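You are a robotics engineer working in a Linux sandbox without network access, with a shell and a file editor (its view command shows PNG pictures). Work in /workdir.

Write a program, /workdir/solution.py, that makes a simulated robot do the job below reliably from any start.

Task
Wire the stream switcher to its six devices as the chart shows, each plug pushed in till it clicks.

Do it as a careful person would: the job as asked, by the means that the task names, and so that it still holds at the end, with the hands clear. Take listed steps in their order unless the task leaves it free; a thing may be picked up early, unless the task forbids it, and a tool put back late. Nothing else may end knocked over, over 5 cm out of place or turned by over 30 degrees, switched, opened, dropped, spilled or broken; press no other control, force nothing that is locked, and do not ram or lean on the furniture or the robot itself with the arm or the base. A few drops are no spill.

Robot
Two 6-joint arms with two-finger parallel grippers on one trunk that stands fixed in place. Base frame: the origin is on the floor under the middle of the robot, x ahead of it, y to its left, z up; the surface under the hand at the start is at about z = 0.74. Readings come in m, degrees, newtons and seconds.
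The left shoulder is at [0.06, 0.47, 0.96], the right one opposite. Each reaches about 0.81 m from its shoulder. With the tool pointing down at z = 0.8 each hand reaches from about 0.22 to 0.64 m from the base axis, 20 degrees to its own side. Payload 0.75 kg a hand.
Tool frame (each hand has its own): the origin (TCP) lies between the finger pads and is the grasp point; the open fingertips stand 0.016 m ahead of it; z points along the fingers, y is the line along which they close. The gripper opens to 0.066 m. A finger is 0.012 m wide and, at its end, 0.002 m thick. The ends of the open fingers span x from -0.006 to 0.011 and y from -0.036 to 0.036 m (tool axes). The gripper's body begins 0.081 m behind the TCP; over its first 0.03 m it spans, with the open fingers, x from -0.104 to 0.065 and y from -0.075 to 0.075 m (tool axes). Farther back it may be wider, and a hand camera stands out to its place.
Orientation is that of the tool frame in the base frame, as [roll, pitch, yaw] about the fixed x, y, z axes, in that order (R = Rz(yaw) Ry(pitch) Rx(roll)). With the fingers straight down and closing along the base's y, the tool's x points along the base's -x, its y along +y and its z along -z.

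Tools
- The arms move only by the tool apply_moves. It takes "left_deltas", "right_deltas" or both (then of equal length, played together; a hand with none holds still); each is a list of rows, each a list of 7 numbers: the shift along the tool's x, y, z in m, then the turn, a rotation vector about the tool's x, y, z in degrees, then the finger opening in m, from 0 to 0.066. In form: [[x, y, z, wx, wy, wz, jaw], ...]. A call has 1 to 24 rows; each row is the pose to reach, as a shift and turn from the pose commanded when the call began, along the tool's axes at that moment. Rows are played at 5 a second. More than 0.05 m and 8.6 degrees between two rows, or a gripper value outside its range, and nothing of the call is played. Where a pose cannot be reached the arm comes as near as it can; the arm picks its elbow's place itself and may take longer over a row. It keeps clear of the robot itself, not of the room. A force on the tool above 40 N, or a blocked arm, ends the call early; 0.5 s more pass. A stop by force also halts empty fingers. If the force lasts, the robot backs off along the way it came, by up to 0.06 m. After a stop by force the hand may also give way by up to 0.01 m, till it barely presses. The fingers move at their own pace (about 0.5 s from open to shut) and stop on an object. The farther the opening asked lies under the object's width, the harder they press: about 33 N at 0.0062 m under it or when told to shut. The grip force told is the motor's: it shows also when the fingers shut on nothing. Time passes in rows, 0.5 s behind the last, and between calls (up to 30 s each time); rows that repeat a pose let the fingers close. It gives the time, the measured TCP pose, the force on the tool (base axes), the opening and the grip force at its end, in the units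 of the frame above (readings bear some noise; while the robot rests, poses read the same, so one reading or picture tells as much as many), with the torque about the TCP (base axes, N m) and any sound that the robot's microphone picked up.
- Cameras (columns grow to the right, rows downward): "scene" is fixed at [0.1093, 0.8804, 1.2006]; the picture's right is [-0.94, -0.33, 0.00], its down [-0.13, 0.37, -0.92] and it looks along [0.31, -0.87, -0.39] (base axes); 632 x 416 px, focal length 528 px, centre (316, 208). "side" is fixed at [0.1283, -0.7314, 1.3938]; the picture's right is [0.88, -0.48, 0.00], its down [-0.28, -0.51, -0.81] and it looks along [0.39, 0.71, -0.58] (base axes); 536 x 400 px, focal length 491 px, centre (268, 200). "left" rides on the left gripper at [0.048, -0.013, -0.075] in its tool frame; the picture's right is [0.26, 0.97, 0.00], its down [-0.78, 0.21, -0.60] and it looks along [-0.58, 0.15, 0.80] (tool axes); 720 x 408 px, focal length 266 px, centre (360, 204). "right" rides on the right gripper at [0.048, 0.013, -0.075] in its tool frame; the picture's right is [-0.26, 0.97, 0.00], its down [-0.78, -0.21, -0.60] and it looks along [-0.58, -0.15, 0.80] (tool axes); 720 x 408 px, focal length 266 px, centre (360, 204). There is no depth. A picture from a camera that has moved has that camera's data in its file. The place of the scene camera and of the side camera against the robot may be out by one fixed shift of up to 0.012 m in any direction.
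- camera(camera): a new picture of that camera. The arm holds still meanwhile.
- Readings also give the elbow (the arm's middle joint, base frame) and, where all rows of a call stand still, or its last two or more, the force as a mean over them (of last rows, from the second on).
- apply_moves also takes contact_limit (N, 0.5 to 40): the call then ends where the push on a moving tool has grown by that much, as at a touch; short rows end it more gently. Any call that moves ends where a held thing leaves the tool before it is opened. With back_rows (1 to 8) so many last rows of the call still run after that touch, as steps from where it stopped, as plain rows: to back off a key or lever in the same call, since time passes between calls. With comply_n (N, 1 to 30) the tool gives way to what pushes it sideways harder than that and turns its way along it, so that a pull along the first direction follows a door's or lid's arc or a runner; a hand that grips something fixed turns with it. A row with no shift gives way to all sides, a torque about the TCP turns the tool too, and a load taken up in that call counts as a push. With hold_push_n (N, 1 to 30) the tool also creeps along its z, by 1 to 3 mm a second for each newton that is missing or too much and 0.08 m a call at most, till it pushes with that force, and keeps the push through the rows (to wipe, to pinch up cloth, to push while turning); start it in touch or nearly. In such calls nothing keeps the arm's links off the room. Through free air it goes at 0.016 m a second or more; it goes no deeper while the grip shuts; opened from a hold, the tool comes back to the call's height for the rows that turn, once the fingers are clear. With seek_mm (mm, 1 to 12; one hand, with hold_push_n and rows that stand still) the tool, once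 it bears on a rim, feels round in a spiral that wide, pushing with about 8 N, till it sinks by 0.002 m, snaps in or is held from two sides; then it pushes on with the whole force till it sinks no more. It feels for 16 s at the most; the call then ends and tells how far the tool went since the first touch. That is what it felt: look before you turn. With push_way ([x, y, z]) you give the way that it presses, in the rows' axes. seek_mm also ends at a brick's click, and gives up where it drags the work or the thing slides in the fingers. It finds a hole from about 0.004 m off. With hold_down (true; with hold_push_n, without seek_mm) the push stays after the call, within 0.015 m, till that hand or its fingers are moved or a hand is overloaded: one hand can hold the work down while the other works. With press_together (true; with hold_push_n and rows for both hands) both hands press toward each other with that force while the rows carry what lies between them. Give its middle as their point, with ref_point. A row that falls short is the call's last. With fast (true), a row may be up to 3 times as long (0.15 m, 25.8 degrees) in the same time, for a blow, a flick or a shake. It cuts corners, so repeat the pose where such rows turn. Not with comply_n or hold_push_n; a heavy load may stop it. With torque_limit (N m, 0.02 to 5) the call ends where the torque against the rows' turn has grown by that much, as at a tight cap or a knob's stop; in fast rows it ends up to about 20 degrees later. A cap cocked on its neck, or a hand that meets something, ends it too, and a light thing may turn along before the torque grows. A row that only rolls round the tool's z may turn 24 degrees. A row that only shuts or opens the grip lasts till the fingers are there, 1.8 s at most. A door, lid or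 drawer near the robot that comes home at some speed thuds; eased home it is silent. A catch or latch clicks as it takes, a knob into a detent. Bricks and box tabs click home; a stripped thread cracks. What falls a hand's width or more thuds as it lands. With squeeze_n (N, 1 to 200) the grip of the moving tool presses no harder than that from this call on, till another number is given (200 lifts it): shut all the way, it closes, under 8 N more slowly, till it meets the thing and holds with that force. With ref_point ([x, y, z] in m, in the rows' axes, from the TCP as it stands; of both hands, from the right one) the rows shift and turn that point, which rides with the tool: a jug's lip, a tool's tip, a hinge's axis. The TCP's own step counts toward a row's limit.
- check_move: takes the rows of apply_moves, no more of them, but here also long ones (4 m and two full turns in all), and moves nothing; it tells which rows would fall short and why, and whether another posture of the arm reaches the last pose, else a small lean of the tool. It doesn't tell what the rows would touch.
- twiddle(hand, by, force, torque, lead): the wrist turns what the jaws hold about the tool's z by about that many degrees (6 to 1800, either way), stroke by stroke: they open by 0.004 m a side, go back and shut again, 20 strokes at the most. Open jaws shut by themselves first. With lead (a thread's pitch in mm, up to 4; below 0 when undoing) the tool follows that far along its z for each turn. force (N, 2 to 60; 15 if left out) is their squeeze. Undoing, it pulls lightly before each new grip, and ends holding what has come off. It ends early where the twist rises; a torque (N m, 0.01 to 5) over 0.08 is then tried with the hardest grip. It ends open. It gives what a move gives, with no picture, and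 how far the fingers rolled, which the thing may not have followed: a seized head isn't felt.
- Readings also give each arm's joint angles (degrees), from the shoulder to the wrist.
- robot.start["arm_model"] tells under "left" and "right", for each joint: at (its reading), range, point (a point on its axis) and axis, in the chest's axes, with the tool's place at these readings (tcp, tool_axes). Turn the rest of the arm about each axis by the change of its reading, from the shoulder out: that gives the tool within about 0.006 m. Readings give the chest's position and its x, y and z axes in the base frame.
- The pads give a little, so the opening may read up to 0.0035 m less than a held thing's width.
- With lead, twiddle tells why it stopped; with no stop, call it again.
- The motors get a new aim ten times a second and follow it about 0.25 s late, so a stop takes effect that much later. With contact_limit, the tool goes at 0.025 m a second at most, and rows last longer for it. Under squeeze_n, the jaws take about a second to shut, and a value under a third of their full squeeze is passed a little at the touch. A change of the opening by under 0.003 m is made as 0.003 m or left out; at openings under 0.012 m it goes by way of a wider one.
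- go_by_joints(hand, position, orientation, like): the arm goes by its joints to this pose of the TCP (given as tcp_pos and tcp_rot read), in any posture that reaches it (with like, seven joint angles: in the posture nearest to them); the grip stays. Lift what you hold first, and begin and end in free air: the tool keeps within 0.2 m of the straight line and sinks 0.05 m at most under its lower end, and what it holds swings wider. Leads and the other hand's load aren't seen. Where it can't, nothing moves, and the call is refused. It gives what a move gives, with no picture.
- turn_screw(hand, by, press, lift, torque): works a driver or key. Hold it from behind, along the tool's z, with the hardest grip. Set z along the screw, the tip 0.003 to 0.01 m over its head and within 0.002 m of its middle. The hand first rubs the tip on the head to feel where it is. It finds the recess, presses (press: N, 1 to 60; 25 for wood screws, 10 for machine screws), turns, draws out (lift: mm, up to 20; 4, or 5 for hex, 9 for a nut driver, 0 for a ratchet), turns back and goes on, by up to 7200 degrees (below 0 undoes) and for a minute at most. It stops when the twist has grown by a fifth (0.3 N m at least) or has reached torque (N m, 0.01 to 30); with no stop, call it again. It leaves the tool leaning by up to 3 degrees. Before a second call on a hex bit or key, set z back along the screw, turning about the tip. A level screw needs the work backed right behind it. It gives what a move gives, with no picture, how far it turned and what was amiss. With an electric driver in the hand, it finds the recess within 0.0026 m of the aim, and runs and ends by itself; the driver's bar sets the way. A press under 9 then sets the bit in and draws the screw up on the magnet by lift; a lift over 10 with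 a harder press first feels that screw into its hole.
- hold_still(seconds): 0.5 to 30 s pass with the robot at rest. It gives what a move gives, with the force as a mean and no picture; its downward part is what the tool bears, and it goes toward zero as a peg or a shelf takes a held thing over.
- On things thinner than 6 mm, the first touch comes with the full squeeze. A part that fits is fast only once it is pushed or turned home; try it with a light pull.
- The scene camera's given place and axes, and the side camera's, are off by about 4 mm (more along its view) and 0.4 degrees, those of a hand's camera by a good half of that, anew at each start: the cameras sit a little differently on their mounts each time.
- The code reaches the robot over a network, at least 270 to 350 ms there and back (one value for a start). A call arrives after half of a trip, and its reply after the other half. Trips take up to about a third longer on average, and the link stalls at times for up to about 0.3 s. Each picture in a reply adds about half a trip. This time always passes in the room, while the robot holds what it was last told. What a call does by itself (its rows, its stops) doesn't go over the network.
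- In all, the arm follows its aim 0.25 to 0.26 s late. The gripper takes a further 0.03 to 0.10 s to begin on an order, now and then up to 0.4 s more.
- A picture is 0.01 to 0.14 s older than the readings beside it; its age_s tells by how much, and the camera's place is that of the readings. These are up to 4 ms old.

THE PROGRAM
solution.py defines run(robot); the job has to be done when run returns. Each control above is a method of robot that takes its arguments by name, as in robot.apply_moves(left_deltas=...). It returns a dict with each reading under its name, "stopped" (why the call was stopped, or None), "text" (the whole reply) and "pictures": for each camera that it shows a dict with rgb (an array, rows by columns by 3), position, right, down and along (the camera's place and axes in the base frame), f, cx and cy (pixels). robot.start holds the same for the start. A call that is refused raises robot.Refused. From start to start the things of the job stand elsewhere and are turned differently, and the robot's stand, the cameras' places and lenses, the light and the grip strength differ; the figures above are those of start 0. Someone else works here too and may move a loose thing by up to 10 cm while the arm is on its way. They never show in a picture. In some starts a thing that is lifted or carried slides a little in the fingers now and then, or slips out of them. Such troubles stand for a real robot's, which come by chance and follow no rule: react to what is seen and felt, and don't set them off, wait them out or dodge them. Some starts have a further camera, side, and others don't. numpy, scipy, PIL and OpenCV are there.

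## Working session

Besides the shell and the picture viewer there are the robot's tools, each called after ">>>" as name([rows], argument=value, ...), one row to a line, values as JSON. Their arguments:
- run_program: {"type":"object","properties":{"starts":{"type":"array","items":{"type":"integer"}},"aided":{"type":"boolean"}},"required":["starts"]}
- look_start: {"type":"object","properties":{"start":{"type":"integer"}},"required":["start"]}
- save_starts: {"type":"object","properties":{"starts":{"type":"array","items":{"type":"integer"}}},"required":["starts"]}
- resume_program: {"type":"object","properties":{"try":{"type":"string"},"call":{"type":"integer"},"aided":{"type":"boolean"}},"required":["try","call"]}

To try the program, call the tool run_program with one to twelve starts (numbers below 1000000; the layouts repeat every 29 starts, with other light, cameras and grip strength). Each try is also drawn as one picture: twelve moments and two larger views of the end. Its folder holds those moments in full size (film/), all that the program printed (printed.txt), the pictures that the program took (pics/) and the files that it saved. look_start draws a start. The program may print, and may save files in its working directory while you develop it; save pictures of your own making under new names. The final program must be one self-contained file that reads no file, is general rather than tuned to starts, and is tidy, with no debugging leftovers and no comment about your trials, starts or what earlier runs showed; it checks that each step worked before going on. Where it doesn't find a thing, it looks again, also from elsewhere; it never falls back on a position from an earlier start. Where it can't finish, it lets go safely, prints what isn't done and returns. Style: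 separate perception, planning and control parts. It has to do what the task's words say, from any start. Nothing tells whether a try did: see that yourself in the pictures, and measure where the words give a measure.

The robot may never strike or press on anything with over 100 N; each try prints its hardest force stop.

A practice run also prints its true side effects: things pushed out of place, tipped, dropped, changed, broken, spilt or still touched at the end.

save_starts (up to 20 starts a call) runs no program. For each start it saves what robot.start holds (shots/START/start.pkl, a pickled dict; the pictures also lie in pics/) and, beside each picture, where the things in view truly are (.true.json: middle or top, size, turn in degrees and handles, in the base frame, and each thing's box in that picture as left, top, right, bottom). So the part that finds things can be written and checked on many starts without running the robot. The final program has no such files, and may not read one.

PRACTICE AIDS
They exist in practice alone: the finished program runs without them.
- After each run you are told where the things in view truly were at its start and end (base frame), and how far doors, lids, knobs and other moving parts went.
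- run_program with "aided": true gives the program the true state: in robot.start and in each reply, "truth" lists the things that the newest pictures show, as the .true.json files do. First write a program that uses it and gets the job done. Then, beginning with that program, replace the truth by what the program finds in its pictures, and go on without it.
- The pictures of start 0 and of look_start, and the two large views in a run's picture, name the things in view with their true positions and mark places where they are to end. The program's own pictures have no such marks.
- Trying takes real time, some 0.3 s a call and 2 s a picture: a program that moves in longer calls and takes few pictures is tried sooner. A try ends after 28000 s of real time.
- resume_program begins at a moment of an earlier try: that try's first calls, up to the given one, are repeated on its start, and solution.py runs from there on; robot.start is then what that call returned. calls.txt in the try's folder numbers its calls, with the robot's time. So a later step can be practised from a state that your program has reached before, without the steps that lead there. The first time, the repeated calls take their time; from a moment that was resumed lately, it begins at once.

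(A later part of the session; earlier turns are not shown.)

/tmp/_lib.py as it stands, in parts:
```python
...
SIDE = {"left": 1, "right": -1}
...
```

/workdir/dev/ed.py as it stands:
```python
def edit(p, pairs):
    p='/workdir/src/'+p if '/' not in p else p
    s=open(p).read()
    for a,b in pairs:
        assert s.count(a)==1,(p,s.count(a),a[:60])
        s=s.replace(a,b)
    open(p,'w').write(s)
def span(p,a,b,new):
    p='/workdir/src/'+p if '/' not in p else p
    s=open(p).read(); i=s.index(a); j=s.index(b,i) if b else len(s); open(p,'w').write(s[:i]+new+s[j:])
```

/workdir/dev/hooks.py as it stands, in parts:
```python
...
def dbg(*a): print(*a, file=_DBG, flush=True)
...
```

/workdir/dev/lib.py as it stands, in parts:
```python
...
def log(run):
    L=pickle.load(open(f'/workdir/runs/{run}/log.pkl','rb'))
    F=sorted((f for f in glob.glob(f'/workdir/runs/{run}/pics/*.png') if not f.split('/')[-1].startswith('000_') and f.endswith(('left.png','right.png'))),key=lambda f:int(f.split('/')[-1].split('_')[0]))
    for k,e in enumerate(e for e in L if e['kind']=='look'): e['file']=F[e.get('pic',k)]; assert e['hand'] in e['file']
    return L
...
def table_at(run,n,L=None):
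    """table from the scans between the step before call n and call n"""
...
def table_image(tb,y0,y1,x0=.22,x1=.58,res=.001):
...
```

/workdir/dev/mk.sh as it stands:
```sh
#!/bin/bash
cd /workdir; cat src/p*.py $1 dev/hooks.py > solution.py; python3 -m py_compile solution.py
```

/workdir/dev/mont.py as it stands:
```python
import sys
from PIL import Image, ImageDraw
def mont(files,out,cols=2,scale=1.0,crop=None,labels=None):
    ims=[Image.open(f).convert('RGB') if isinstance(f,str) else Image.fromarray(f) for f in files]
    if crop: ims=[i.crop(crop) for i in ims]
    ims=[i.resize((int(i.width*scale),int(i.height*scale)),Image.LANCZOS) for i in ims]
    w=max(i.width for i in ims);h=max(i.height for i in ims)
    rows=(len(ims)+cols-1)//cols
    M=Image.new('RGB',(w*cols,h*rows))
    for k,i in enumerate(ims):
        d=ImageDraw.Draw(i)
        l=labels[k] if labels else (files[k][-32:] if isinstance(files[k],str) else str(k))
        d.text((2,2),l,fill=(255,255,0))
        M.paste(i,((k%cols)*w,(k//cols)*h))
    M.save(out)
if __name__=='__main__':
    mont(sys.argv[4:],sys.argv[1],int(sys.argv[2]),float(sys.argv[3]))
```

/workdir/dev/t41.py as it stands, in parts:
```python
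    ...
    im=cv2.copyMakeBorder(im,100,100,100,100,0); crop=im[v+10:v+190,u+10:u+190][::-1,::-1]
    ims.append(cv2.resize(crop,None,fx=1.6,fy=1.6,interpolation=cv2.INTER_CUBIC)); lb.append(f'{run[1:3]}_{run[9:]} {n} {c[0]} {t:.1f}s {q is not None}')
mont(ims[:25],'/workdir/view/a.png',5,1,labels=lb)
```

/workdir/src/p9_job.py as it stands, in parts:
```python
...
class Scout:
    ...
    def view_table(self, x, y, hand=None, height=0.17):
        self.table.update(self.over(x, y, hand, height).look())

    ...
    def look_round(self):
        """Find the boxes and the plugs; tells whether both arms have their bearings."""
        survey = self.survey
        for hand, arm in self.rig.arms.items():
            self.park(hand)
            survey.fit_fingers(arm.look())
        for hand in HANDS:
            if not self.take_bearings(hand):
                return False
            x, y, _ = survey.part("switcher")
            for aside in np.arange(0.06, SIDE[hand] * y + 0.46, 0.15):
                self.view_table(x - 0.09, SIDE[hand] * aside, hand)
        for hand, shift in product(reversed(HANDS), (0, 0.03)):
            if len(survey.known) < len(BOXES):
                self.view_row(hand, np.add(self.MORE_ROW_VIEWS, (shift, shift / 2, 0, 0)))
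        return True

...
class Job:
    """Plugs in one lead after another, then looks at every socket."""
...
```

View /workdir/runs/020_start54/film.png

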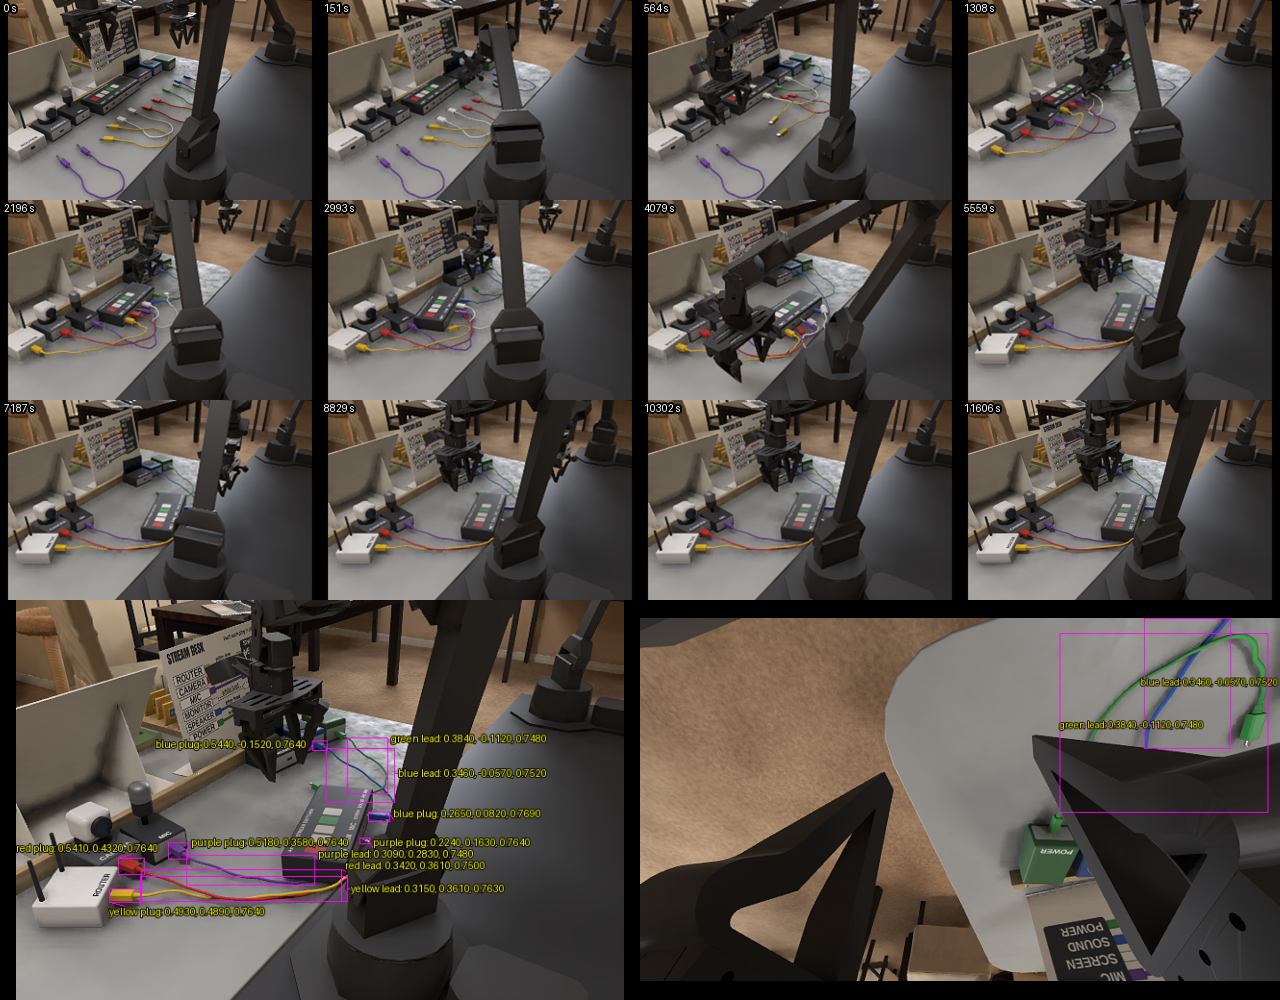

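```bash
cd /workdir; for n in 52 48 43; do dev/sum.sh 020_start$n | cut -c1-260; done; for n in 36 44 45 46 47 49 50 51; do dev/sum.sh -b 020_start$n | grep -v gaps | cut -c1-200; done
```

```text
##### 020_start52 snaps 13 steps 43  real 2458 cpu 120 calls 1335
#62 spot r(394,6,19) z746 l r(473,-30,0)|
#82 monitor w(398,70,4) z745 s0.96 r| h0 SNAP15
#134 switcher w(381,107,68) z746 s0.94 l| h0 SNAP13
#184 spot y(415,222,32) z746 l back28 gap2 y(447,177,0)|
#202 switcher p(399,392,-41) z746 s0.89 l lean16| h0 SNAP31
#256 mic p(392,333,52) z747 l| h0 SNAP9
#307 switcher y(448,182,13) z746 l| h0 SNAP14
#348 router y(389,286,40) z746 l lean16| h0 SNAP20
#407 camera r(451,-33,0) z746 l lean25| h0 SNAP18
#450 switcher r(442,-55,-45) z746 l back12 gap2| h0 SNAP13
#501 spot g(411,-84,-57) z746 r g(463,-76,0)|
#525 spot g(452,-85,-40) z746 r g(463,-80,0)|
#544 spot b(423,-320,31) z746 r lean13 b(411,-214,-20)|
#564 speaker b(394,-266,-54) z746 r| h0 SNAP15
#608 switcher b(451,-201,68) z746 r lean25| h0 SNAP26 !! #655 search green True
#655 drag g(432,35,-53) z746 s0.00 l lean25 back0 g(307,68,-7)|
#670 power g(402,-30,-41) z746 r lean16| h0 SNAP29 !! #764 search green False !! #764 uncover green !! #768 search green True
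#768 drag g(444,-48,83) z746 s0.00 r lean25 back0 g(444,-178,45)| !! #775 the fingers do not hold the cord !! #824 search green False !! #824 uncover green !! #866 search green False !! #866 uncover green !! #869 search green True
#869 drag g(443,1,87) z746 s0.00 r lean25 back0 gap4 g(351,-91,23)| !! #878 the fingers do not hold the cord
#884 switcher g(469,57,59) z747 s0.89 r gap2 pull25| POP POP h0 SNAP13 !! #971 search red True
#971 camera r(458,261,63) z746 s0.97 l lean28 back12 gap2| !! #985 the plug cannot be pushed home with this grip
#995 camera r(435,311,47) z746 l lean28| h0 SNAP16
#1036 spot r(369,-1,147) z743 s0.73 r lean22 back12 r(404,22,0)| !! #1040 the plug is not where it was seen
#1044 spot r(370,-0,144) z741 s0.61 r lean16 back12 r(404,22,0)| !! #1051 the fingers do not hold the plug by its sides
#1056 drag r(413,-29,144) z746 s0.00 r lean10 back0 r(348,83,74)| !! #1063 the fingers do not hold the cord
#1068 spot r(368,-6,153) z743 s0.91 r lean28 back12 r(404,32,0)| !! #1076 the fingers do not hold the plug by its sides
#1081 spot r(368,-4,150) z743 s0.86 r lean22 back12 r(404,33,0)| !! #1087 the fingers do not hold the plug by its sides !! #1094 search red True
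#1094 drag r(410,-26,132) z746 s0.00 r lean10 back0 gap2 r(319,66,62)| !! #1101 the fingers do not hold the cord
#1106 spot r(370,-4,149) z742 s0.88 r lean10 back12 r(404,33,0)| !! #1116 the fingers do not hold the plug by its sides
#1121 spot r(369,-4,150) z742 s0.86 r lean16 back12 r(404,33,0)| !! #1129 the fingers do not hold the plug by its sides
#1134 drag r(414,-32,143) z746 s0.00 r lean10 back0 gap4 r(322,60,73)| !! #1141 the fingers do not hold the cord
#1146 spot r(367,-9,154) z742 s0.90 r lean25 back24 gap2 r(404,37,0)| !! #1153 the fingers do not hold the plug by its sides
#1158 spot r(368,-5,152) z743 s0.88 r lean28 back12 r(404,32,0)| !! #1165 the fingers do not hold the plug by its sides
#1170 drag r(414,-30,146) z746 s0.00 r lean10 back0 gap4 r(323,62,76)| !! #1177 the fingers do not hold the cord !! #1184 search red True
#1184 spot r(366,1,150) z739 s0.77 r lean28 r(404,36,0)| !! #1190 the fingers do not hold the plug by its sides
#1195 spot r(371,-1,146) z743 s0.90 r lean22 back12 r(404,34,0)| !! #1201 the fingers do not hold the plug by its sides
#1206 drag r(415,-32,142) z746 s0.00 r lean10 back0 gap2 r(323,60,72)| !! #1216 the fingers do not hold the cord
#1221 spot r(370,-3,149) z742 s0.86 r lean10 back12 r(404,33,0)| !! #1229 the fingers do not hold the plug by its sides
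#1234 spot r(370,-3,149) z742 s0.86 r lean16 back12 r(404,33,0)| !! #1240 the fingers do not hold the plug by its sides
#1245 drag r(415,-32,151) z746 s0.00 r lean10 back0 gap4 r(323,60,81)| !! #1257 the fingers do not hold the cord
#1262 spot r(366,-13,156) z742 s0.88 r lean22 back28 gap4 r(404,36,0)| !! #1269 the fingers do not hold the plug by its sides
#1274 spot r(367,-11,156) z743 s0.84 r lean16 back28 gap2 r(404,36,0)| !! #1280 the fingers do not hold the plug by its sides !! #1287 search red True
#1287 spot r(359,-20,159) z741 s0.79 r lean19 back24 gap4 r(404,38,0)| !! #1293 the fingers do not hold the plug by its sides
  gaps g-0.2 b-0.6 w-0.7 p-0.1 (#944 swi r none OPEN) y-0.2 p0.2 (#953 cam r none OPEN) y-0.7 w-0.6 b-0.1 g-0.4 b-0.4 w-1.1 p-0.2 y-0.1 p0. r-0.8 y-0.5 g-1. w-0.7 b0. g-0.8
##### 020_start48 snaps 12 steps 17  real 1546 cpu 60 calls 756
#64 spot r(444,6,33) z745 r r(529,-23,0)|
#85 spot g(494,-145,17) z746 r g(514,-114,0)|
#105 monitor w(486,69,34) z746 s0.91 r| h0 SNAP20
#153 switcher w(447,118,67) z744 s0.86 l| h0 SNAP10
#197 spot y(445,195,-21) z746 l lean22 gap4 y(509,189,0)|
#217 switcher p(481,338,-28) z746 l lean19| h0 SNAP28
#261 mic p(487,368,57) z747 l| h0 SNAP15
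#312 switcher y(509,191,1) z746 l| h0 SNAP16
#351 router y(490,280,20) z746 l lean22| h0 SNAP24
#393 spot r(477,-57,65) z746 r r(454,42,0)|
#415 camera r(457,60,46) z746 l lean25| h0 SNAP23 !! #470 search red True
#470 switcher r(457,228,62) z746 s0.84 l back12 pull12| h0 SNAP14
#513 speaker b(380,-316,-15) z746 r| h0 SNAP17
#555 spot b(437,-170,39) z746 r lean22 b(464,-196,-20)|
#573 switcher b(476,-180,21) z746 r lean28 back24| h0 SNAP15
#611 switcher g(515,-113,25) z747 s0.92 r back12| h0 SNAP10
#651 power g(519,-219,-15) z746 r| h0 SNAP20
  gaps g-0.7 b-0.1 w-0.7 g-0.2 b-0. w-0.4 p-0.1 r-0.1 y-0.6 p0.2 r-0.3 (#752 rou y none) y-0.6
##### 020_start43 snaps 12 steps 20  real 1770 cpu 73 calls 850
#69 spot r(442,-96,-30) z744 r back24 r(500,-135,0)| !! #96 search white True
#96 spot g(443,-265,-7) z745 r g(521,-302,0)|
#117 monitor w(491,-29,15) z745 s0.94 r| h0 SNAP16
#170 switcher w(463,40,60) z746 r| h0 SNAP16
#215 spot y(524,102,5) z746 l y(491,77,0)|
#233 spot p(489,280,-10) z747 l lean22 p(415,-13,0)|
#251 switcher p(416,-19,-28) z747 s0.90 r| h0 SNAP29
#312 mic p(411,234,60) z747 s0.96 l| h0 SNAP22
#364 switcher y(532,78,15) z746 l| h0 SNAP32
#410 router y(522,174,18) z746 l lean25| !! #425 the plug or its socket cannot be made out
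#434 router y(476,319,48) z746 l lean19| h0 SNAP27
#482 spot r(501,-144,-9) z746 r r(450,37,0)|
#501 switcher r(459,-194,-32) z746 r lean43| h0 SNAP26
#550 camera r(455,53,29) z746 s0.98 l| h0 SNAP18 !! #597 no aside g(457,-355,-16)
#597 speaker b(388,-451,-14) z746 r lean13| h0 SNAP19 !! #634 no aside g(457,-354,-16)
#634 switcher b(480,-373,-14) z746 r back12 gap2| h0 h0.5 SNAP22
#692 drag g(382,-324,-19) z746 s0.00 r lean25 back0 g(314,-306,-7)|
#708 switcher g(475,-297,-21) z747 r| h0 SNAP17
#749 drag g(374,-306,-50) z746 s0.00 r lean25 back0 g(329,-306,0)|
#765 power g(392,-326,-47) z746 r lean19 gap4| h0 SNAP25
  gaps g-0.4 b-0.5 w-0.5 g-1. b-0.2 w-0.9 p-0.3 r-0.2 y-0.3 p0.2 r-0.3 y-0.7
##### 020_start36 snaps 12 steps 20  real 1674 cpu 68 calls 823
 !! #63 no aside r(467,-82,34)
#231 switcher p(433,-27,-28) z746 s0.96 r back24 pull30| h0 SNAP12 !! #292 search purple True
#451 switcher r(539,-163,26) z746 s0.97 r back28| h0 h0.5 SNAP13
#660 switcher g(481,-266,-8) z747 s0.74 r back28 gap2| !! #669 something is in the fingers' way !! #677 search green True
#677 drag g(453,-234,-42) z746 s0.00 r lean25 back0 g(406,-151,-30)|
##### 020_start44 snaps 12 steps 24  real 1700 cpu 71 calls 825
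#542 camera r(456,46,36) z746 l lean25| h0 SNAP13 !! #588 search red True
#639 switcher b(427,-273,149) z746 s0.78 r lean25 gap2| !! #641 the plug lies the other way round
#645 switcher b(427,-273,148) z746 s0.68 r lean28 back12 gap2| !! #647 the plug lies the other way round
#651 spot b(429,-273,148) z746 s0.69 r lean19 back28 b(455,-237,-20)| !! #653 the plug lies the other way round
#657 switcher b(428,-273,148) z746 s0.68 r lean25 gap2| !! #659 the plug lies the other way round
#663 switcher b(427,-273,148) z746 s0.73 r lean28 back12 gap2| !! #665 the plug lies the other way round
#669 spot b(428,-273,148) z746 s0.74 r lean22 back12 gap2 b(455,-237,-20)| !! #671 the plug lies the other way round
#675 drag b(386,-250,-24) z746 s0.00 r lean25 back0 b(316,-250,0)|
##### 020_start45 snaps 12 steps 17  real 1494 cpu 60 calls 739
#173 switcher w(438,112,65) z746 s0.93 l| h0 h0.5 SNAP20
#434 camera r(498,-50,-21) z746 l lean28| h0 SNAP11 !! #476 search red True
##### 020_start46 snaps 12 steps 20  real 1698 cpu 72 calls 846
#170 drag w(364,-12,-25) z746 s0.00 l lean25 back0 w(319,-12,0)|
#508 camera r(509,-33,-13) z746 l lean28| h0 SNAP15 !! #558 search red True
##### 020_start47 snaps 12 steps 16  real 1434 cpu 62 calls 730
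#472 switcher r(465,-21,-78) z747 l| h0 h0.5 SNAP24
##### 020_start49 snaps 12 steps 19  real 1650 cpu 64 calls 821
#501 spot r(474,-76,-5) z746 r gap4 r(419,64,0)| !! #529 search red True
#529 drag r(401,-124,21) z746 s0.00 r lean25 back0 r(306,-124,0)|
#642 speaker b(450,-339,-24) z746 r lean25 back24 gap2| !! #657 the plug or its socket cannot be made out
##### 020_start50 snaps 12 steps 17  real 1488 cpu 59 calls 745
#84 monitor w(419,66,25) z746 s0.93 r| h0 SNAP15 !! #137 search white True
##### 020_start51 snaps 12 steps 18  real 1516 cpu 69 calls 761
#406 spot r(516,-131,-6) z746 r r(457,43,0)| !! #435 search red True
#435 camera r(450,59,51) z746 l lean22| h0 SNAP15 !! #479 search red True
```

```bash
cd /workdir/dev; cat plan.py | tail -25; python3 plan.py 3 1 020_54:20-58:-.15,.55 020_54:236-254:-.15,.55 020_54:318-329:-.15,.55 020_54:380-388:-.15,.55 020_54:620-629:-.15,.55 020_54:690-701:-.15,.55 2>&1 | tail -3
```

```text
from lib import *
# plan.py cols scale run:n1,n2 [ymin,ymax] : top-down view of the first scan at or after each n ("a-b" = every scan in range)
def topdown(s,y0,y1,x0=0.2,x1=0.62,res=0.001,z=TABLE+0.006):
    xs=np.arange(x1,x0,-res); ys=np.arange(y1,y0,-res)
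    P=np.dstack([*np.meshgrid(xs,ys,indexing='ij'),np.full((len(xs),len(ys)),z)])
    pts=place(inverse(s.cam),P); px=s.project(pts); ok=s.shows(px,s.hidden*0)&(pts[...,2]>.02)
    g=min(2.2,170/np.percentile(s.grey,85)); im=sample(gain(s.rgb,g),px)*ok[...,None]
    return np.ascontiguousarray(im.astype(np.uint8)),lambda p:np.c_[(y1-p[:,1])/res,(x1-p[:,0])/res]
if __name__=='__main__':
  cols=int(sys.argv[1]); scale=float(sys.argv[2]); ims=[];lb=[]
  for arg in sys.argv[3:]:
    run,ns,*yr=arg.split(':'); L=[e for e in log(run) if e['kind']=='look' and e.get('scan')]
    es=[]
    for n in ns.split(','):
        if '-' in n: a,b=map(int,n.split('-')); es+=[e for e in L if a<=e['n']<=b]
        else: es.append(next(e for e in L if e['n']>=int(n)))
    for e in es:
        s=sight_of(run,e); y=e['cam'][1,3]; y0,y1=map(float,yr[0].split(',')) if yr else (y-.25,y+.25)
        im,to=topdown(s,y0,y1)
        for c,T in e.get('plugs',[]):
            q=to(place(e['cam']@T,np.array([[0,0,0],[-.034,0,0]]))); cv2.arrowedLine(im,tuple(map(int,q[1])),tuple(map(int,q[0])),(0,255,255),1,cv2.LINE_AA,0,.25)
        ims.append(im); lb.append(f"{run[9:]} {e['n']} y{y*1e3:.0f}")
  mont(ims,'/workdir/view/a.png',cols,scale,labels=lb)
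    L=pickle.load(open(f'/workdir/runs/{run}/log.pkl','rb'))
                  ~~~~^^^^^^^^^^^^^^^^^^^^^^^^^^^^^^^^^^^^^
FileNotFoundError: [Errno 2] No such file or directory: '/workdir/runs/020_54/log.pkl'
```

```bash
cd /workdir/dev; cat > top.py <<'E'
from lib import *
# top.py cols RUN:n[,n..]:ymin,ymax : stitched scans before the steps at calls n
ims=[];lb=[]
for arg in sys.argv[2:]:
    run,ns,yr=arg.split(':'); run=run.replace('_','_start'); L=[e for e in log(run) if e['kind']=='look']; y0,y1=map(float,yr.split(','))
    for n in map(int,ns.split(',')):
        tb=table_at(run,n,L); im,to=table_image(tb,y0,y1,x0=.21,x1=.57,res=(y1-y0)/500); ims.append(im); lb.append(f'{run[9:]} {n}')
mont(ims,'/workdir/view/a.png',int(sys.argv[1]),1,labels=lb)
E
python3 top.py 3 020_54:61,255,330,345,389,630,701,714,836:-.12,.56 && echo ok
```

```text
ok
```

View /workdir/view/a.png

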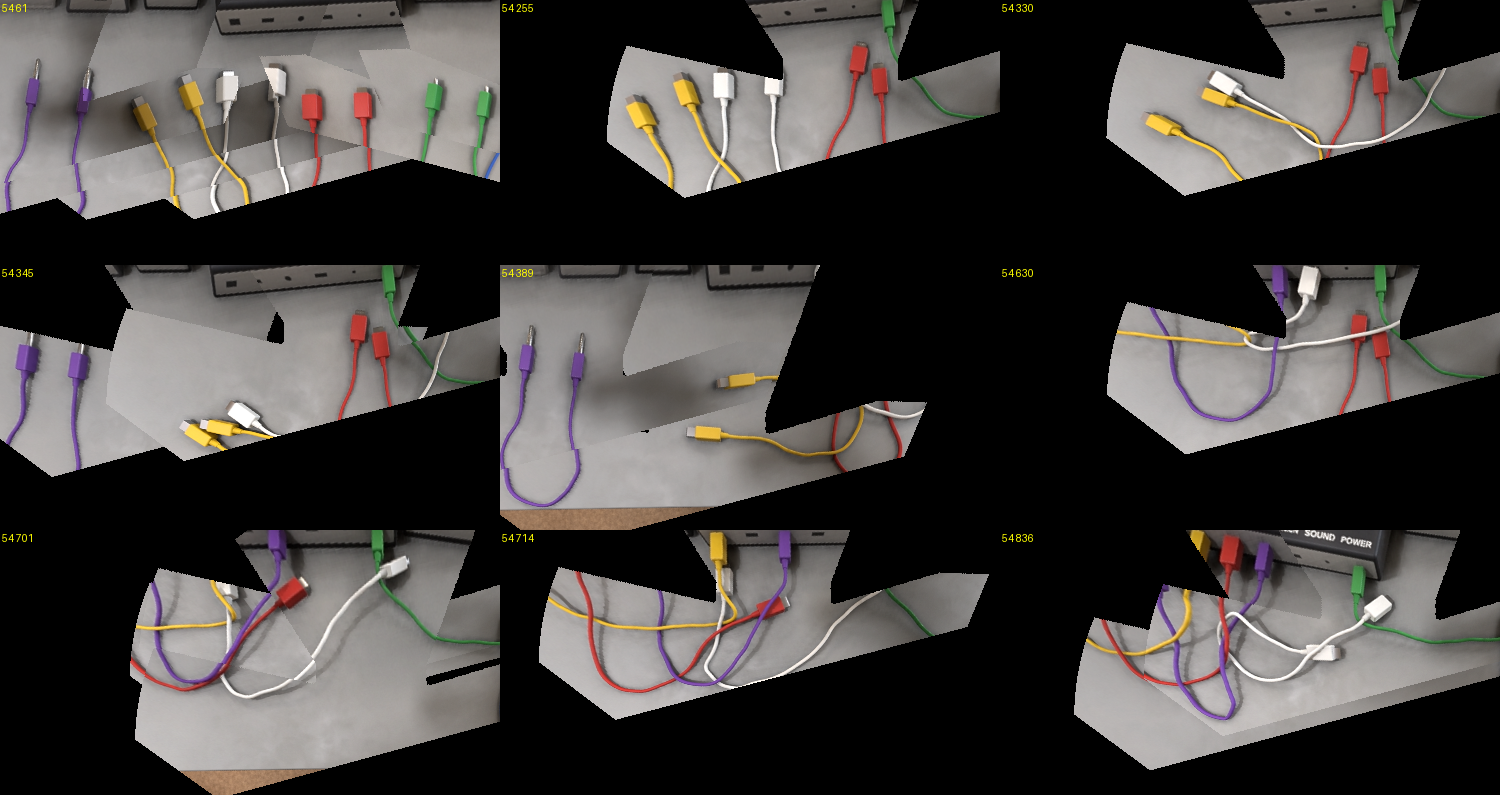

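```bash
cd /workdir; cat > /tmp/e5.py <<'E'
import sys; sys.path.insert(0,'/workdir/dev')
from ed import *
edit('p9_job.py',[('''            for aside in np.arange(0.06, SIDE[hand] * y + 0.46, 0.15):
                self.view_table(x - 0.09, SIDE[hand] * aside, hand)
''','''            asides = SIDE[hand] * np.arange(0.06, SIDE[hand] * y + 0.46, 0.15)
            for distance, aside in [*product([0.09], asides), *product([0.21], asides[::-1])]:
                self.view_table(x - distance, aside, hand)
''')])
E
python3 /tmp/e5.py; cat > dev/x_scan.py <<'E'

def run(robot):
    Job(robot).scout.look_round()
    dbg('== #%d end' % _N[0])
E
dev/mk.sh dev/x_scan.py; rm -rf runs/020_start54/pics/[2-9][0-9][0-9][0-9]_* ; df -h /workdir | tail -1
```

```text
/dev/vda        252G   11G   71G  13% /
```

>>> run_program(starts=[0,2,7,8,14,15,17,19,23,25,12,13], aided=true)

```text
start 0: the program ran to its end; ended at 104 s after 78 calls; force stops 0; side effects: none; picture: runs/021_start0/film.png
truly, at the start (base frame, m): yellow lead middle [0.346, 0.283, 0.744]; yellow plug middle [0.47, 0.308, 0.746], turned -94.0 degrees; yellow plug middle [0.465, 0.238, 0.746], turned -94.0 degrees; red lead middle [0.343, -0.02, 0.743]; red plug middle [0.464, 0.012, 0.746], turned -92.0 degrees; red plug middle [0.462, -0.058, 0.746], turned -92.0 degrees; purple lead middle [0.334, 0.357, 0.744]; purple plug middle [0.452, 0.421, 0.747], turned -76.0 degrees; purple plug middle [0.469, 0.353, 0.747], turned -77.0 degrees; white lead middle [0.319, 0.136, 0.743]; white plug middle [0.437, 0.177, 0.746], turned -87.0 degrees; white plug middle [0.441, 0.107, 0.746], turned -87.0 degrees; blue lead middle [0.36, -0.312, 0.743]; blue plug middle [0.485, -0.29,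 0.746], turned -96.0 degrees; blue plug middle [0.477, -0.36, 0.746], turned -96.0 degrees; green lead middle [0.388, -0.141, 0.743]
truly, at the end (base frame, m): yellow lead middle [0.346, 0.283, 0.744]; yellow plug middle [0.47, 0.308, 0.746], turned -94.0 degrees; yellow plug middle [0.465, 0.238, 0.746], turned -94.0 degrees; red lead middle [0.343, -0.02, 0.743]; red plug middle [0.464, 0.012, 0.746], turned -92.0 degrees; red plug middle [0.462, -0.058, 0.746], turned -92.0 degrees; purple lead middle [0.334, 0.357, 0.744]; purple plug middle [0.452, 0.421, 0.747], turned -76.0 degrees; purple plug middle [0.469, 0.353, 0.747], turned -77.0 degrees; white lead middle [0.319, 0.136, 0.743]; white plug middle [0.437, 0.177, 0.746], turned -87.0 degrees; white plug middle [0.441, 0.107, 0.746], turned -87.0 degrees; blue lead middle [0.36, -0.312, 0.743]; blue plug middle [0.485, -0.29, 0.746], turned -96.0 degrees; blue plug middle [0.477, -0.36, 0.746], turned -96.0 degrees; green lead middle [0.388, -0.141, 0.743]

start 2: the program ran to its end; ended at 111 s after 79 calls; force stops 0; side effects: none; picture: runs/021_start2/film.png
truly, at the start (base frame, m): yellow lead middle [0.347, 0.16, 0.743]; yellow plug middle [0.456, 0.218, 0.746], turned -80.0 degrees; yellow plug middle [0.476, 0.151, 0.746], turned -79.0 degrees; red lead middle [0.321, -0.1, 0.745]; red plug middle [0.441, -0.06, 0.747], turned -89.0 degrees; red plug middle [0.441, -0.134, 0.746], turned -90.0 degrees; purple lead middle [0.338, 0.238, 0.745]; purple plug middle [0.426, 0.342, 0.747], turned -56.0 degrees; purple plug middle [0.463, 0.281, 0.747], turned -53.0 degrees; white lead middle [0.34, -0.026, 0.743]; white plug middle [0.423, 0.065, 0.746], turned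 -60.0 degrees; white plug middle [0.462, 0.006, 0.746], turned -60.0 degrees; blue lead middle [0.267, -0.333, 0.742]; blue plug middle [0.389, -0.366, 0.746], turned -121.0 degrees; blue plug middle [0.353, -0.426, 0.746], turned -122.0 degrees; green lead middle [0.365, -0.257, 0.743]
truly, at the end (base frame, m): yellow lead middle [0.347, 0.16, 0.743]; yellow plug middle [0.456, 0.218, 0.746], turned -80.0 degrees; yellow plug middle [0.476, 0.151, 0.746], turned -79.0 degrees; red lead middle [0.321, -0.1, 0.745]; red plug middle [0.441, -0.06, 0.747], turned -89.0 degrees; red plug middle [0.441, -0.134, 0.746], turned -90.0 degrees; purple lead middle [0.338, 0.238, 0.745]; purple plug middle [0.426, 0.342, 0.747], turned -56.0 degrees; purple plug middle [0.463, 0.281, 0.747], turned -53.0 degrees; white lead middle [0.34, -0.026, 0.743]; white plug middle [0.423, 0.065, 0.746], turned -60.0 degrees; white plug middle [0.462, 0.006, 0.746], turned -60.0 degrees; blue lead middle [0.267, -0.333, 0.742]; blue plug middle [0.389, -0.366, 0.746], turned -121.0 degrees; blue plug middle [0.353, -0.426, 0.746], turned -122.0 degrees; green lead middle [0.365, -0.257, 0.743]

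start 7: the program ran to its end; ended at 105 s after 78 calls; force stops 0; side effects: none; picture: runs/021_start7/film.png
truly, at the start (base frame, m): yellow lead middle [0.327, 0.189, 0.743]; yellow plug middle [0.451, 0.211, 0.746], turned -96.0 degrees; yellow plug middle [0.445, 0.142, 0.746], turned -96.0 degrees; red lead middle [0.374, -0.187, 0.743]; red plug middle [0.452, -0.09, 0.746], turned -55.0 degrees; red plug middle [0.492, -0.147, 0.746], turned -55.0 degrees; purple lead middle [0.283, 0.264, 0.745]; purple plug middle [0.398, 0.334, 0.747], turned -73.0 degrees; purple plug middle [0.418, 0.266, 0.747], turned -75.0 degrees; white lead middle [0.357, -0.043, 0.743]; white plug middle [0.455, 0.035, 0.746], turned -68.0 degrees; white plug middle [0.481, -0.03, 0.746], turned -68.0 degrees; blue lead middle [0.355, -0.37, 0.743]; blue plug middle [0.481, -0.388, 0.746], turned -114.0 degrees; blue plug middle [0.453, -0.452, 0.746], turned -114.0 degrees; green lead middle [0.326, -0.264, 0.745]
truly, at the end (base frame, m): yellow lead middle [0.327, 0.189, 0.743]; yellow plug middle [0.451, 0.211, 0.746], turned -96.0 degrees; yellow plug middle [0.445, 0.142, 0.746], turned -96.0 degrees; red lead middle [0.374, -0.187, 0.743]; red plug middle [0.452, -0.09, 0.746], turned -55.0 degrees; red plug middle [0.492, -0.147, 0.746], turned -55.0 degrees; purple lead middle [0.283, 0.264, 0.745]; purple plug middle [0.398, 0.334, 0.747], turned -73.0 degrees; purple plug middle [0.418, 0.266, 0.747], turned -75.0 degrees; white lead middle [0.357, -0.043, 0.743]; white plug middle [0.455, 0.035, 0.746], turned -68.0 degrees; white plug middle [0.481, -0.03, 0.746], turned -68.0 degrees; blue lead middle [0.355, -0.37, 0.743]; blue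 plug middle [0.481, -0.388, 0.746], turned -114.0 degrees; blue plug middle [0.453, -0.452, 0.746], turned -114.0 degrees; green lead middle [0.326, -0.264, 0.745]

start 8: the program ran to its end; ended at 103 s after 74 calls; force stops 0; side effects: none; picture: runs/021_start8/film.png
truly, at the start (base frame, m): yellow lead middle [0.354, 0.261, 0.744]; yellow plug middle [0.475, 0.296, 0.746], turned -89.0 degrees; yellow plug middle [0.476, 0.227, 0.747], turned -90.0 degrees; red lead middle [0.364, 0.023, 0.743]; red plug middle [0.487, 0.008, 0.746], turned -113.0 degrees; red plug middle [0.46, -0.056, 0.746], turned -113.0 degrees; purple lead middle [0.312, 0.445, 0.743]; purple plug middle [0.446, 0.434, 0.747], turned -110.0 degrees; purple plug middle [0.423, 0.368, 0.747], turned -110.0 degrees; white lead middle [0.357, 0.192, 0.744]; white plug middle [0.478, 0.167, 0.746], turned -118.0 degrees; white plug middle [0.446, 0.105, 0.746], turned -118.0 degrees; blue lead middle [0.351, -0.242, 0.743]; blue plug middle [0.482, -0.253, 0.746], turned -122.0 degrees; blue plug middle [0.445, -0.313, 0.746], turned -122.0 degrees; green lead middle [0.258, -0.162, 0.742]
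truly, at the end (base frame, m): yellow lead middle [0.354, 0.261, 0.744]; yellow plug middle [0.475, 0.296, 0.746], turned -89.0 degrees; yellow plug middle [0.476, 0.227, 0.747], turned -90.0 degrees; red lead middle [0.364, 0.023, 0.743]; red plug middle [0.487, 0.008, 0.746], turned -113.0 degrees; red plug middle [0.46, -0.056, 0.746], turned -113.0 degrees; purple lead middle [0.312, 0.445, 0.743]; purple plug middle [0.446, 0.434, 0.747], turned -110.0 degrees; purple plug middle [0.423, 0.368, 0.747], turned -110.0 degrees; white lead middle [0.357, 0.192, 0.744]; white plug middle [0.478, 0.167, 0.746], turned -118.0 degrees; white plug middle [0.446, 0.105, 0.746], turned -118.0 degrees; blue lead middle [0.351, -0.242, 0.743]; blue plug middle [0.482, -0.253, 0.746], turned -122.0 degrees; blue plug middle [0.445, -0.313, 0.746], turned -122.0 degrees; green lead middle [0.258, -0.162, 0.742]

start 14: the program ran to its end; ended at 106 s after 79 calls; force stops 0; side effects: none; picture: runs/021_start14/film.png
truly, at the start (base frame, m): yellow lead middle [0.385, 0.126, 0.743]; yellow plug middle [0.503, 0.172, 0.746], turned -85.0 degrees; yellow plug middle [0.509, 0.103, 0.746], turned -85.0 degrees; red lead middle [0.313, -0.054, 0.744]; red plug middle [0.428, -0.083, 0.746], turned -119.0 degrees; red plug middle [0.405, -0.143, 0.746], turned -121.0 degrees; purple lead middle [0.36, 0.342, 0.743]; purple plug middle [0.494, 0.351, 0.747], turned -101.0 degrees; purple plug middle [0.48, 0.283, 0.747], turned -101.0 degrees; white lead middle [0.33, 0.027, 0.744]; white plug middle [0.458, 0.052, 0.746], turned -92.0 degrees; white plug middle [0.44, -0.018, 0.746], turned -93.0 degrees; blue lead middle [0.266, -0.384,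 0.742]; blue plug middle [0.393, -0.376, 0.746], turned -102.0 degrees; blue plug middle [0.378, -0.444, 0.746], turned -102.0 degrees; green lead middle [0.306, -0.282, 0.743]
truly, at the end (base frame, m): yellow lead middle [0.385, 0.126, 0.743]; yellow plug middle [0.503, 0.172, 0.746], turned -85.0 degrees; yellow plug middle [0.509, 0.103, 0.746], turned -85.0 degrees; red lead middle [0.313, -0.054, 0.744]; red plug middle [0.428, -0.083, 0.746], turned -119.0 degrees; red plug middle [0.405, -0.143, 0.746], turned -121.0 degrees; purple lead middle [0.36, 0.342, 0.743]; purple plug middle [0.494, 0.351, 0.747], turned -101.0 degrees; purple plug middle [0.48, 0.283, 0.747], turned -101.0 degrees; white lead middle [0.33, 0.027, 0.744]; white plug middle [0.458, 0.052, 0.746], turned -92.0 degrees; white plug middle [0.44, -0.018, 0.746], turned -93.0 degrees; blue lead middle [0.266, -0.384, 0.742]; blue plug middle [0.393, -0.376, 0.746], turned -102.0 degrees; blue plug middle [0.378, -0.444, 0.746], turned -102.0 degrees; green lead middle [0.306, -0.282, 0.743]

start 15: the program ran to its end; ended at 102 s after 73 calls; force stops 0; side effects: none; picture: runs/021_start15/film.png
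truly, at the start (base frame, m): yellow lead middle [0.332, 0.247, 0.743]; yellow plug middle [0.454, 0.278, 0.746], turned -92.0 degrees; yellow plug middle [0.452, 0.208, 0.746], turned -92.0 degrees; red lead middle [0.318, -0.056, 0.744]; red plug middle [0.42, 0.026, 0.746], turned -61.0 degrees; red plug middle [0.438, -0.051, 0.747], turned -67.0 degrees; purple lead middle [0.359, 0.398, 0.743]; purple plug middle [0.494, 0.402, 0.747], turned -103.0 degrees; purple plug middle [0.477, 0.334, 0.747], turned -103.0 degrees; white lead middle [0.328, 0.1, 0.743]; white plug middle [0.442, 0.151, 0.746], turned -82.0 degrees; white plug middle [0.452, 0.082, 0.746], turned -82.0 degrees; blue lead middle [0.309, -0.258, 0.743]; blue plug middle [0.43, -0.286, 0.746], turned -117.0 degrees; blue plug middle [0.404, -0.344, 0.746], turned -119.0 degrees; green lead middle [0.331, -0.127, 0.744]
truly, at the end (base frame, m): yellow lead middle [0.332, 0.247, 0.743]; yellow plug middle [0.454, 0.278, 0.746], turned -92.0 degrees; yellow plug middle [0.452, 0.208, 0.746], turned -92.0 degrees; red lead middle [0.318, -0.056, 0.744]; red plug middle [0.42, 0.026, 0.746], turned -61.0 degrees; red plug middle [0.438, -0.051, 0.747], turned -67.0 degrees; purple lead middle [0.359, 0.398, 0.743]; purple plug middle [0.494, 0.402, 0.747], turned -103.0 degrees; purple plug middle [0.477, 0.334, 0.747], turned -103.0 degrees; white lead middle [0.328, 0.1, 0.743]; white plug middle [0.442, 0.151, 0.746], turned -82.0 degrees; white plug middle [0.452, 0.082, 0.746], turned -82.0 degrees; blue lead middle [0.309, -0.258, 0.743]; blue plug middle [0.43, -0.286, 0.746], turned -117.0 degrees; blue plug middle [0.404, -0.344, 0.746], turned -119.0 degrees; green lead middle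 [0.331, -0.127, 0.744]

start 17: the program ran to its end; ended at 99 s after 73 calls; force stops 0; side effects: none; picture: runs/021_start17/film.png
truly, at the start (base frame, m): yellow lead middle [0.378, 0.236, 0.743]; yellow plug middle [0.489, 0.296, 0.746], turned -78.0 degrees; yellow plug middle [0.504, 0.227, 0.746], turned -78.0 degrees; red lead middle [0.304, -0.03, 0.743]; red plug middle [0.416, 0.025, 0.746], turned -80.0 degrees; red plug middle [0.428, -0.044, 0.746], turned -80.0 degrees; purple lead middle [0.306, 0.425, 0.743]; purple plug middle [0.44, 0.438, 0.747], turned -99.0 degrees; purple plug middle [0.428, 0.369, 0.747], turned -99.0 degrees; white lead middle [0.36, 0.123, 0.743]; white plug middle [0.474, 0.173, 0.746], turned -83.0 degrees; white plug middle [0.483, 0.104, 0.746], turned -83.0 degrees; blue lead middle [0.306, -0.283, 0.743]; blue plug middle [0.426, -0.243, 0.746], turned -87.0 degrees; blue plug middle [0.43, -0.313, 0.746], turned -87.0 degrees; green lead middle [0.303, -0.107, 0.745]
truly, at the end (base frame, m): yellow lead middle [0.378, 0.236, 0.743]; yellow plug middle [0.489, 0.296, 0.746], turned -78.0 degrees; yellow plug middle [0.504, 0.227, 0.746], turned -78.0 degrees; red lead middle [0.304, -0.03, 0.743]; red plug middle [0.416, 0.025, 0.746], turned -80.0 degrees; red plug middle [0.428, -0.044, 0.746], turned -80.0 degrees; purple lead middle [0.306, 0.425, 0.743]; purple plug middle [0.44, 0.438, 0.747], turned -99.0 degrees; purple plug middle [0.428, 0.369, 0.747], turned -99.0 degrees; white lead middle [0.36, 0.123, 0.743]; white plug middle [0.474, 0.173, 0.746], turned -83.0 degrees; white plug middle [0.483, 0.104, 0.746], turned -83.0 degrees; blue lead middle [0.306,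 -0.283, 0.743]; blue plug middle [0.426, -0.243, 0.746], turned -87.0 degrees; blue plug middle [0.43, -0.313, 0.746], turned -87.0 degrees; green lead middle [0.303, -0.107, 0.745]

start 19: the program ran to its end; ended at 102 s after 74 calls; force stops 0; side effects: none; picture: runs/021_start19/film.png
truly, at the start (base frame, m): yellow lead middle [0.326, 0.274, 0.743]; yellow plug middle [0.452, 0.266, 0.746], turned -110.0 degrees; yellow plug middle [0.428, 0.2, 0.746], turned -110.0 degrees; red lead middle [0.34, -0.095, 0.743]; red plug middle [0.425, -0.005, 0.746], turned -58.0 degrees; red plug middle [0.461, -0.065, 0.746], turned -61.0 degrees; purple lead middle [0.371, 0.43, 0.743]; purple plug middle [0.503, 0.403, 0.747], turned -116.0 degrees; purple plug middle [0.472, 0.341, 0.747], turned -116.0 degrees; white lead middle [0.349, 0.022, 0.743]; white plug middle [0.429, 0.117, 0.746], turned -56.0 degrees; white plug middle [0.469, 0.059, 0.746], turned -57.0 degrees; blue lead middle [0.254, -0.246, 0.742]; blue plug middle [0.381, -0.244, 0.747], turned -104.0 degrees; blue plug middle [0.361, -0.313, 0.746], turned -106.0 degrees; green lead middle [0.37, -0.22, 0.743]
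truly, at the end (base frame, m): yellow lead middle [0.326, 0.274, 0.743]; yellow plug middle [0.452, 0.266, 0.746], turned -110.0 degrees; yellow plug middle [0.428, 0.2, 0.746], turned -110.0 degrees; red lead middle [0.34, -0.095, 0.743]; red plug middle [0.425, -0.005, 0.746], turned -58.0 degrees; red plug middle [0.461, -0.065, 0.746], turned -61.0 degrees; purple lead middle [0.371, 0.43, 0.743]; purple plug middle [0.503, 0.403, 0.747], turned -116.0 degrees; purple plug middle [0.472, 0.341, 0.747], turned -116.0 degrees; white lead middle [0.349, 0.022, 0.743]; white plug middle [0.429, 0.117, 0.746], turned -56.0 degrees; white plug middle [0.469, 0.059, 0.746], turned -57.0 degrees; blue lead middle [0.254, -0.246, 0.742]; blue plug middle [0.381, -0.244, 0.747], turned -104.0 degrees; blue plug middle [0.361, -0.313, 0.746], turned -106.0 degrees; green lead middle [0.37, -0.22, 0.743]

start 23: the program ran to its end; ended at 104 s after 77 calls; force stops 0; side effects: none; picture: runs/021_start23/film.png
truly, at the start (base frame, m): yellow lead middle [0.276, 0.179, 0.743]; yellow plug middle [0.359, 0.274, 0.746], turned -57.0 degrees; yellow plug middle [0.398, 0.216, 0.746], turned -57.0 degrees; red lead middle [0.268, -0.069, 0.744]; red plug middle [0.372, 0.001, 0.746], turned -72.0 degrees; red plug middle [0.391, -0.061, 0.746], turned -71.0 degrees; purple lead middle [0.301, 0.5, 0.743]; purple plug middle [0.428, 0.456, 0.747], turned -124.0 degrees; purple plug middle [0.389, 0.398, 0.747], turned -124.0 degrees; white lead middle [0.255, 0.102, 0.745]; white plug middle [0.372, 0.143, 0.747], turned -89.0 degrees; white plug middle [0.377, 0.072, 0.746], turned -86.0 degrees; blue lead middle [0.285, -0.339, 0.743];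 blue plug middle [0.385, -0.26, 0.746], turned -68.0 degrees; blue plug middle [0.411, -0.325, 0.746], turned -68.0 degrees; green lead middle [0.294, -0.145, 0.744]
truly, at the end (base frame, m): yellow lead middle [0.276, 0.179, 0.743]; yellow plug middle [0.359, 0.274, 0.746], turned -57.0 degrees; yellow plug middle [0.398, 0.216, 0.746], turned -57.0 degrees; red lead middle [0.268, -0.069, 0.744]; red plug middle [0.372, 0.001, 0.746], turned -72.0 degrees; red plug middle [0.391, -0.061, 0.746], turned -71.0 degrees; purple lead middle [0.301, 0.5, 0.743]; purple plug middle [0.428, 0.456, 0.747], turned -124.0 degrees; purple plug middle [0.389, 0.398, 0.747], turned -124.0 degrees; white lead middle [0.255, 0.102, 0.745]; white plug middle [0.372, 0.143, 0.747], turned -89.0 degrees; white plug middle [0.377, 0.072, 0.746], turned -86.0 degrees; blue lead middle [0.285, -0.339, 0.743]; blue plug middle [0.385, -0.26, 0.746], turned -68.0 degrees; blue plug middle [0.411, -0.325, 0.746], turned -68.0 degrees; green lead middle [0.294, -0.145, 0.744]

start 25: the program ran to its end; ended at 111 s after 77 calls; force stops 0; side effects: none; picture: runs/021_start25/film.png
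truly, at the start (base frame, m): yellow lead middle [0.317, 0.286, 0.744]; yellow plug middle [0.415, 0.365, 0.746], turned -65.0 degrees; yellow plug middle [0.444, 0.302, 0.747], turned -70.0 degrees; red lead middle [0.3, 0.095, 0.743]; red plug middle [0.419, 0.132, 0.746], turned -89.0 degrees; red plug middle [0.42, 0.062, 0.746], turned -89.0 degrees; purple lead middle [0.322, 0.503, 0.743]; purple plug middle [0.455, 0.516, 0.747], turned -99.0 degrees; purple plug middle [0.444, 0.447, 0.747], turned -99.0 degrees; white lead middle [0.334, 0.223, 0.744]; white plug middle [0.451, 0.252, 0.746], turned -90.0 degrees; white plug middle [0.455, 0.183, 0.746], turned -93.0 degrees; blue lead middle [0.31, -0.155, 0.743]; blue plug middle [0.437, -0.145, 0.746], turned -101.0 degrees; blue plug middle [0.423, -0.213, 0.746], turned -101.0 degrees; green lead middle [0.307, -0.049, 0.743]
truly, at the end (base frame, m): yellow lead middle [0.317, 0.286, 0.744]; yellow plug middle [0.415, 0.365, 0.746], turned -65.0 degrees; yellow plug middle [0.444, 0.302, 0.747], turned -70.0 degrees; red lead middle [0.3, 0.095, 0.743]; red plug middle [0.419, 0.132, 0.746], turned -89.0 degrees; red plug middle [0.42, 0.062, 0.746], turned -89.0 degrees; purple lead middle [0.322, 0.503, 0.743]; purple plug middle [0.455, 0.516, 0.747], turned -99.0 degrees; purple plug middle [0.444, 0.447, 0.747], turned -99.0 degrees; white lead middle [0.334, 0.223, 0.744]; white plug middle [0.451, 0.252, 0.746], turned -90.0 degrees; white plug middle [0.455, 0.183, 0.746], turned -93.0 degrees; blue lead middle [0.31, -0.155, 0.743]; blue plug middle [0.437, -0.145, 0.746], turned -101.0 degrees; blue plug middle [0.423, -0.213, 0.746], turned -101.0 degrees; green lead middle [0.307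, -0.049, 0.743]

start 12: the program ran to its end; ended at 106 s after 75 calls; force stops 0; side effects: none; picture: runs/021_start12/film.png
truly, at the start (base frame, m): yellow lead middle [0.312, 0.308, 0.743]; yellow plug middle [0.443, 0.302, 0.746], turned -101.0 degrees; yellow plug middle [0.412, 0.243, 0.746], turned -110.0 degrees; red lead middle [0.3, -0.027, 0.744]; red plug middle [0.421, 0.029, 0.746], turned -78.0 degrees; red plug middle [0.414, -0.045, 0.746], turned -77.0 degrees; purple lead middle [0.3, 0.453, 0.743]; purple plug middle [0.445, 0.432, 0.747], turned -105.0 degrees; purple plug middle [0.397, 0.383, 0.747], turned -106.0 degrees; white lead middle [0.369, 0.168, 0.743]; white plug middle [0.493, 0.158, 0.746], turned -111.0 degrees; white plug middle [0.468, 0.093, 0.746], turned -111.0 degrees; blue lead middle [0.357, -0.284, 0.743]; blue plug middle [0.48, -0.313, 0.746], turned -119.0 degrees; blue plug middle [0.446, -0.374, 0.746], turned -119.0 degrees; green lead middle [0.33, -0.112, 0.744]
truly, at the end (base frame, m): yellow lead middle [0.312, 0.308, 0.743]; yellow plug middle [0.443, 0.302, 0.746], turned -101.0 degrees; yellow plug middle [0.412, 0.243, 0.746], turned -110.0 degrees; red lead middle [0.3, -0.027, 0.744]; red plug middle [0.421, 0.029, 0.746], turned -78.0 degrees; red plug middle [0.414, -0.045, 0.746], turned -77.0 degrees; purple lead middle [0.3, 0.453, 0.743]; purple plug middle [0.445, 0.432, 0.747], turned -105.0 degrees; purple plug middle [0.397, 0.383, 0.747], turned -106.0 degrees; white lead middle [0.369, 0.168, 0.743]; white plug middle [0.493, 0.158, 0.746], turned -111.0 degrees; white plug middle [0.468, 0.093, 0.746], turned -111.0 degrees; blue lead middle [0.357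, -0.284, 0.743]; green lead middle [0.33, -0.112, 0.744]; green plug middle [0.451, -0.15, 0.746], turned -119.0 degrees; green plug middle [0.418, -0.191, 0.746], turned -115.0 degrees

start 13: the program ran to its end; ended at 105 s after 79 calls; force stops 0; side effects: none; picture: runs/021_start13/film.png
truly, at the start (base frame, m): yellow lead middle [0.39, 0.124, 0.743]; yellow plug middle [0.499, 0.186, 0.746], turned -76.0 degrees; yellow plug middle [0.516, 0.118, 0.746], turned -75.0 degrees; red lead middle [0.346, -0.107, 0.743]; red plug middle [0.467, -0.072, 0.746], turned -90.0 degrees; red plug middle [0.464, -0.143, 0.746], turned -89.0 degrees; purple lead middle [0.307, 0.341, 0.743]; purple plug middle [0.441, 0.331, 0.747], turned -109.0 degrees; purple plug middle [0.418, 0.265, 0.747], turned -109.0 degrees; white lead middle [0.326, 0.074, 0.744]; white plug middle [0.449, 0.074, 0.746], turned -108.0 degrees; white plug middle [0.432, 0.005, 0.746], turned -107.0 degrees; blue lead middle [0.294, -0.35, 0.743]; blue plug middle [0.419, -0.372, 0.746], turned -116.0 degrees; blue plug middle [0.388, -0.435, 0.746], turned -116.0 degrees; green lead middle [0.358, -0.204, 0.744]
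truly, at the end (base frame, m): yellow lead middle [0.39, 0.124, 0.743]; yellow plug middle [0.499, 0.186, 0.746], turned -76.0 degrees; yellow plug middle [0.516, 0.118, 0.746], turned -75.0 degrees; red lead middle [0.346, -0.107, 0.743]; red plug middle [0.467, -0.072, 0.746], turned -90.0 degrees; red plug middle [0.464, -0.143, 0.746], turned -89.0 degrees; purple lead middle [0.307, 0.341, 0.743]; purple plug middle [0.441, 0.331, 0.747], turned -109.0 degrees; purple plug middle [0.418, 0.265, 0.747], turned -109.0 degrees; white lead middle [0.326, 0.074, 0.744]; white plug middle [0.449, 0.074, 0.746], turned -108.0 degrees; white plug middle [0.432, 0.005, 0.746], turned -107.0 degrees; blue lead middle [0.294, -0.35, 0.743]; blue plug middle [0.419, -0.372, 0.746], turned -116.0 degrees; blue plug middle [0.388, -0.435, 0.746], turned -116.0 degrees; green lead middle [0.358, -0.204, 0.744]
```

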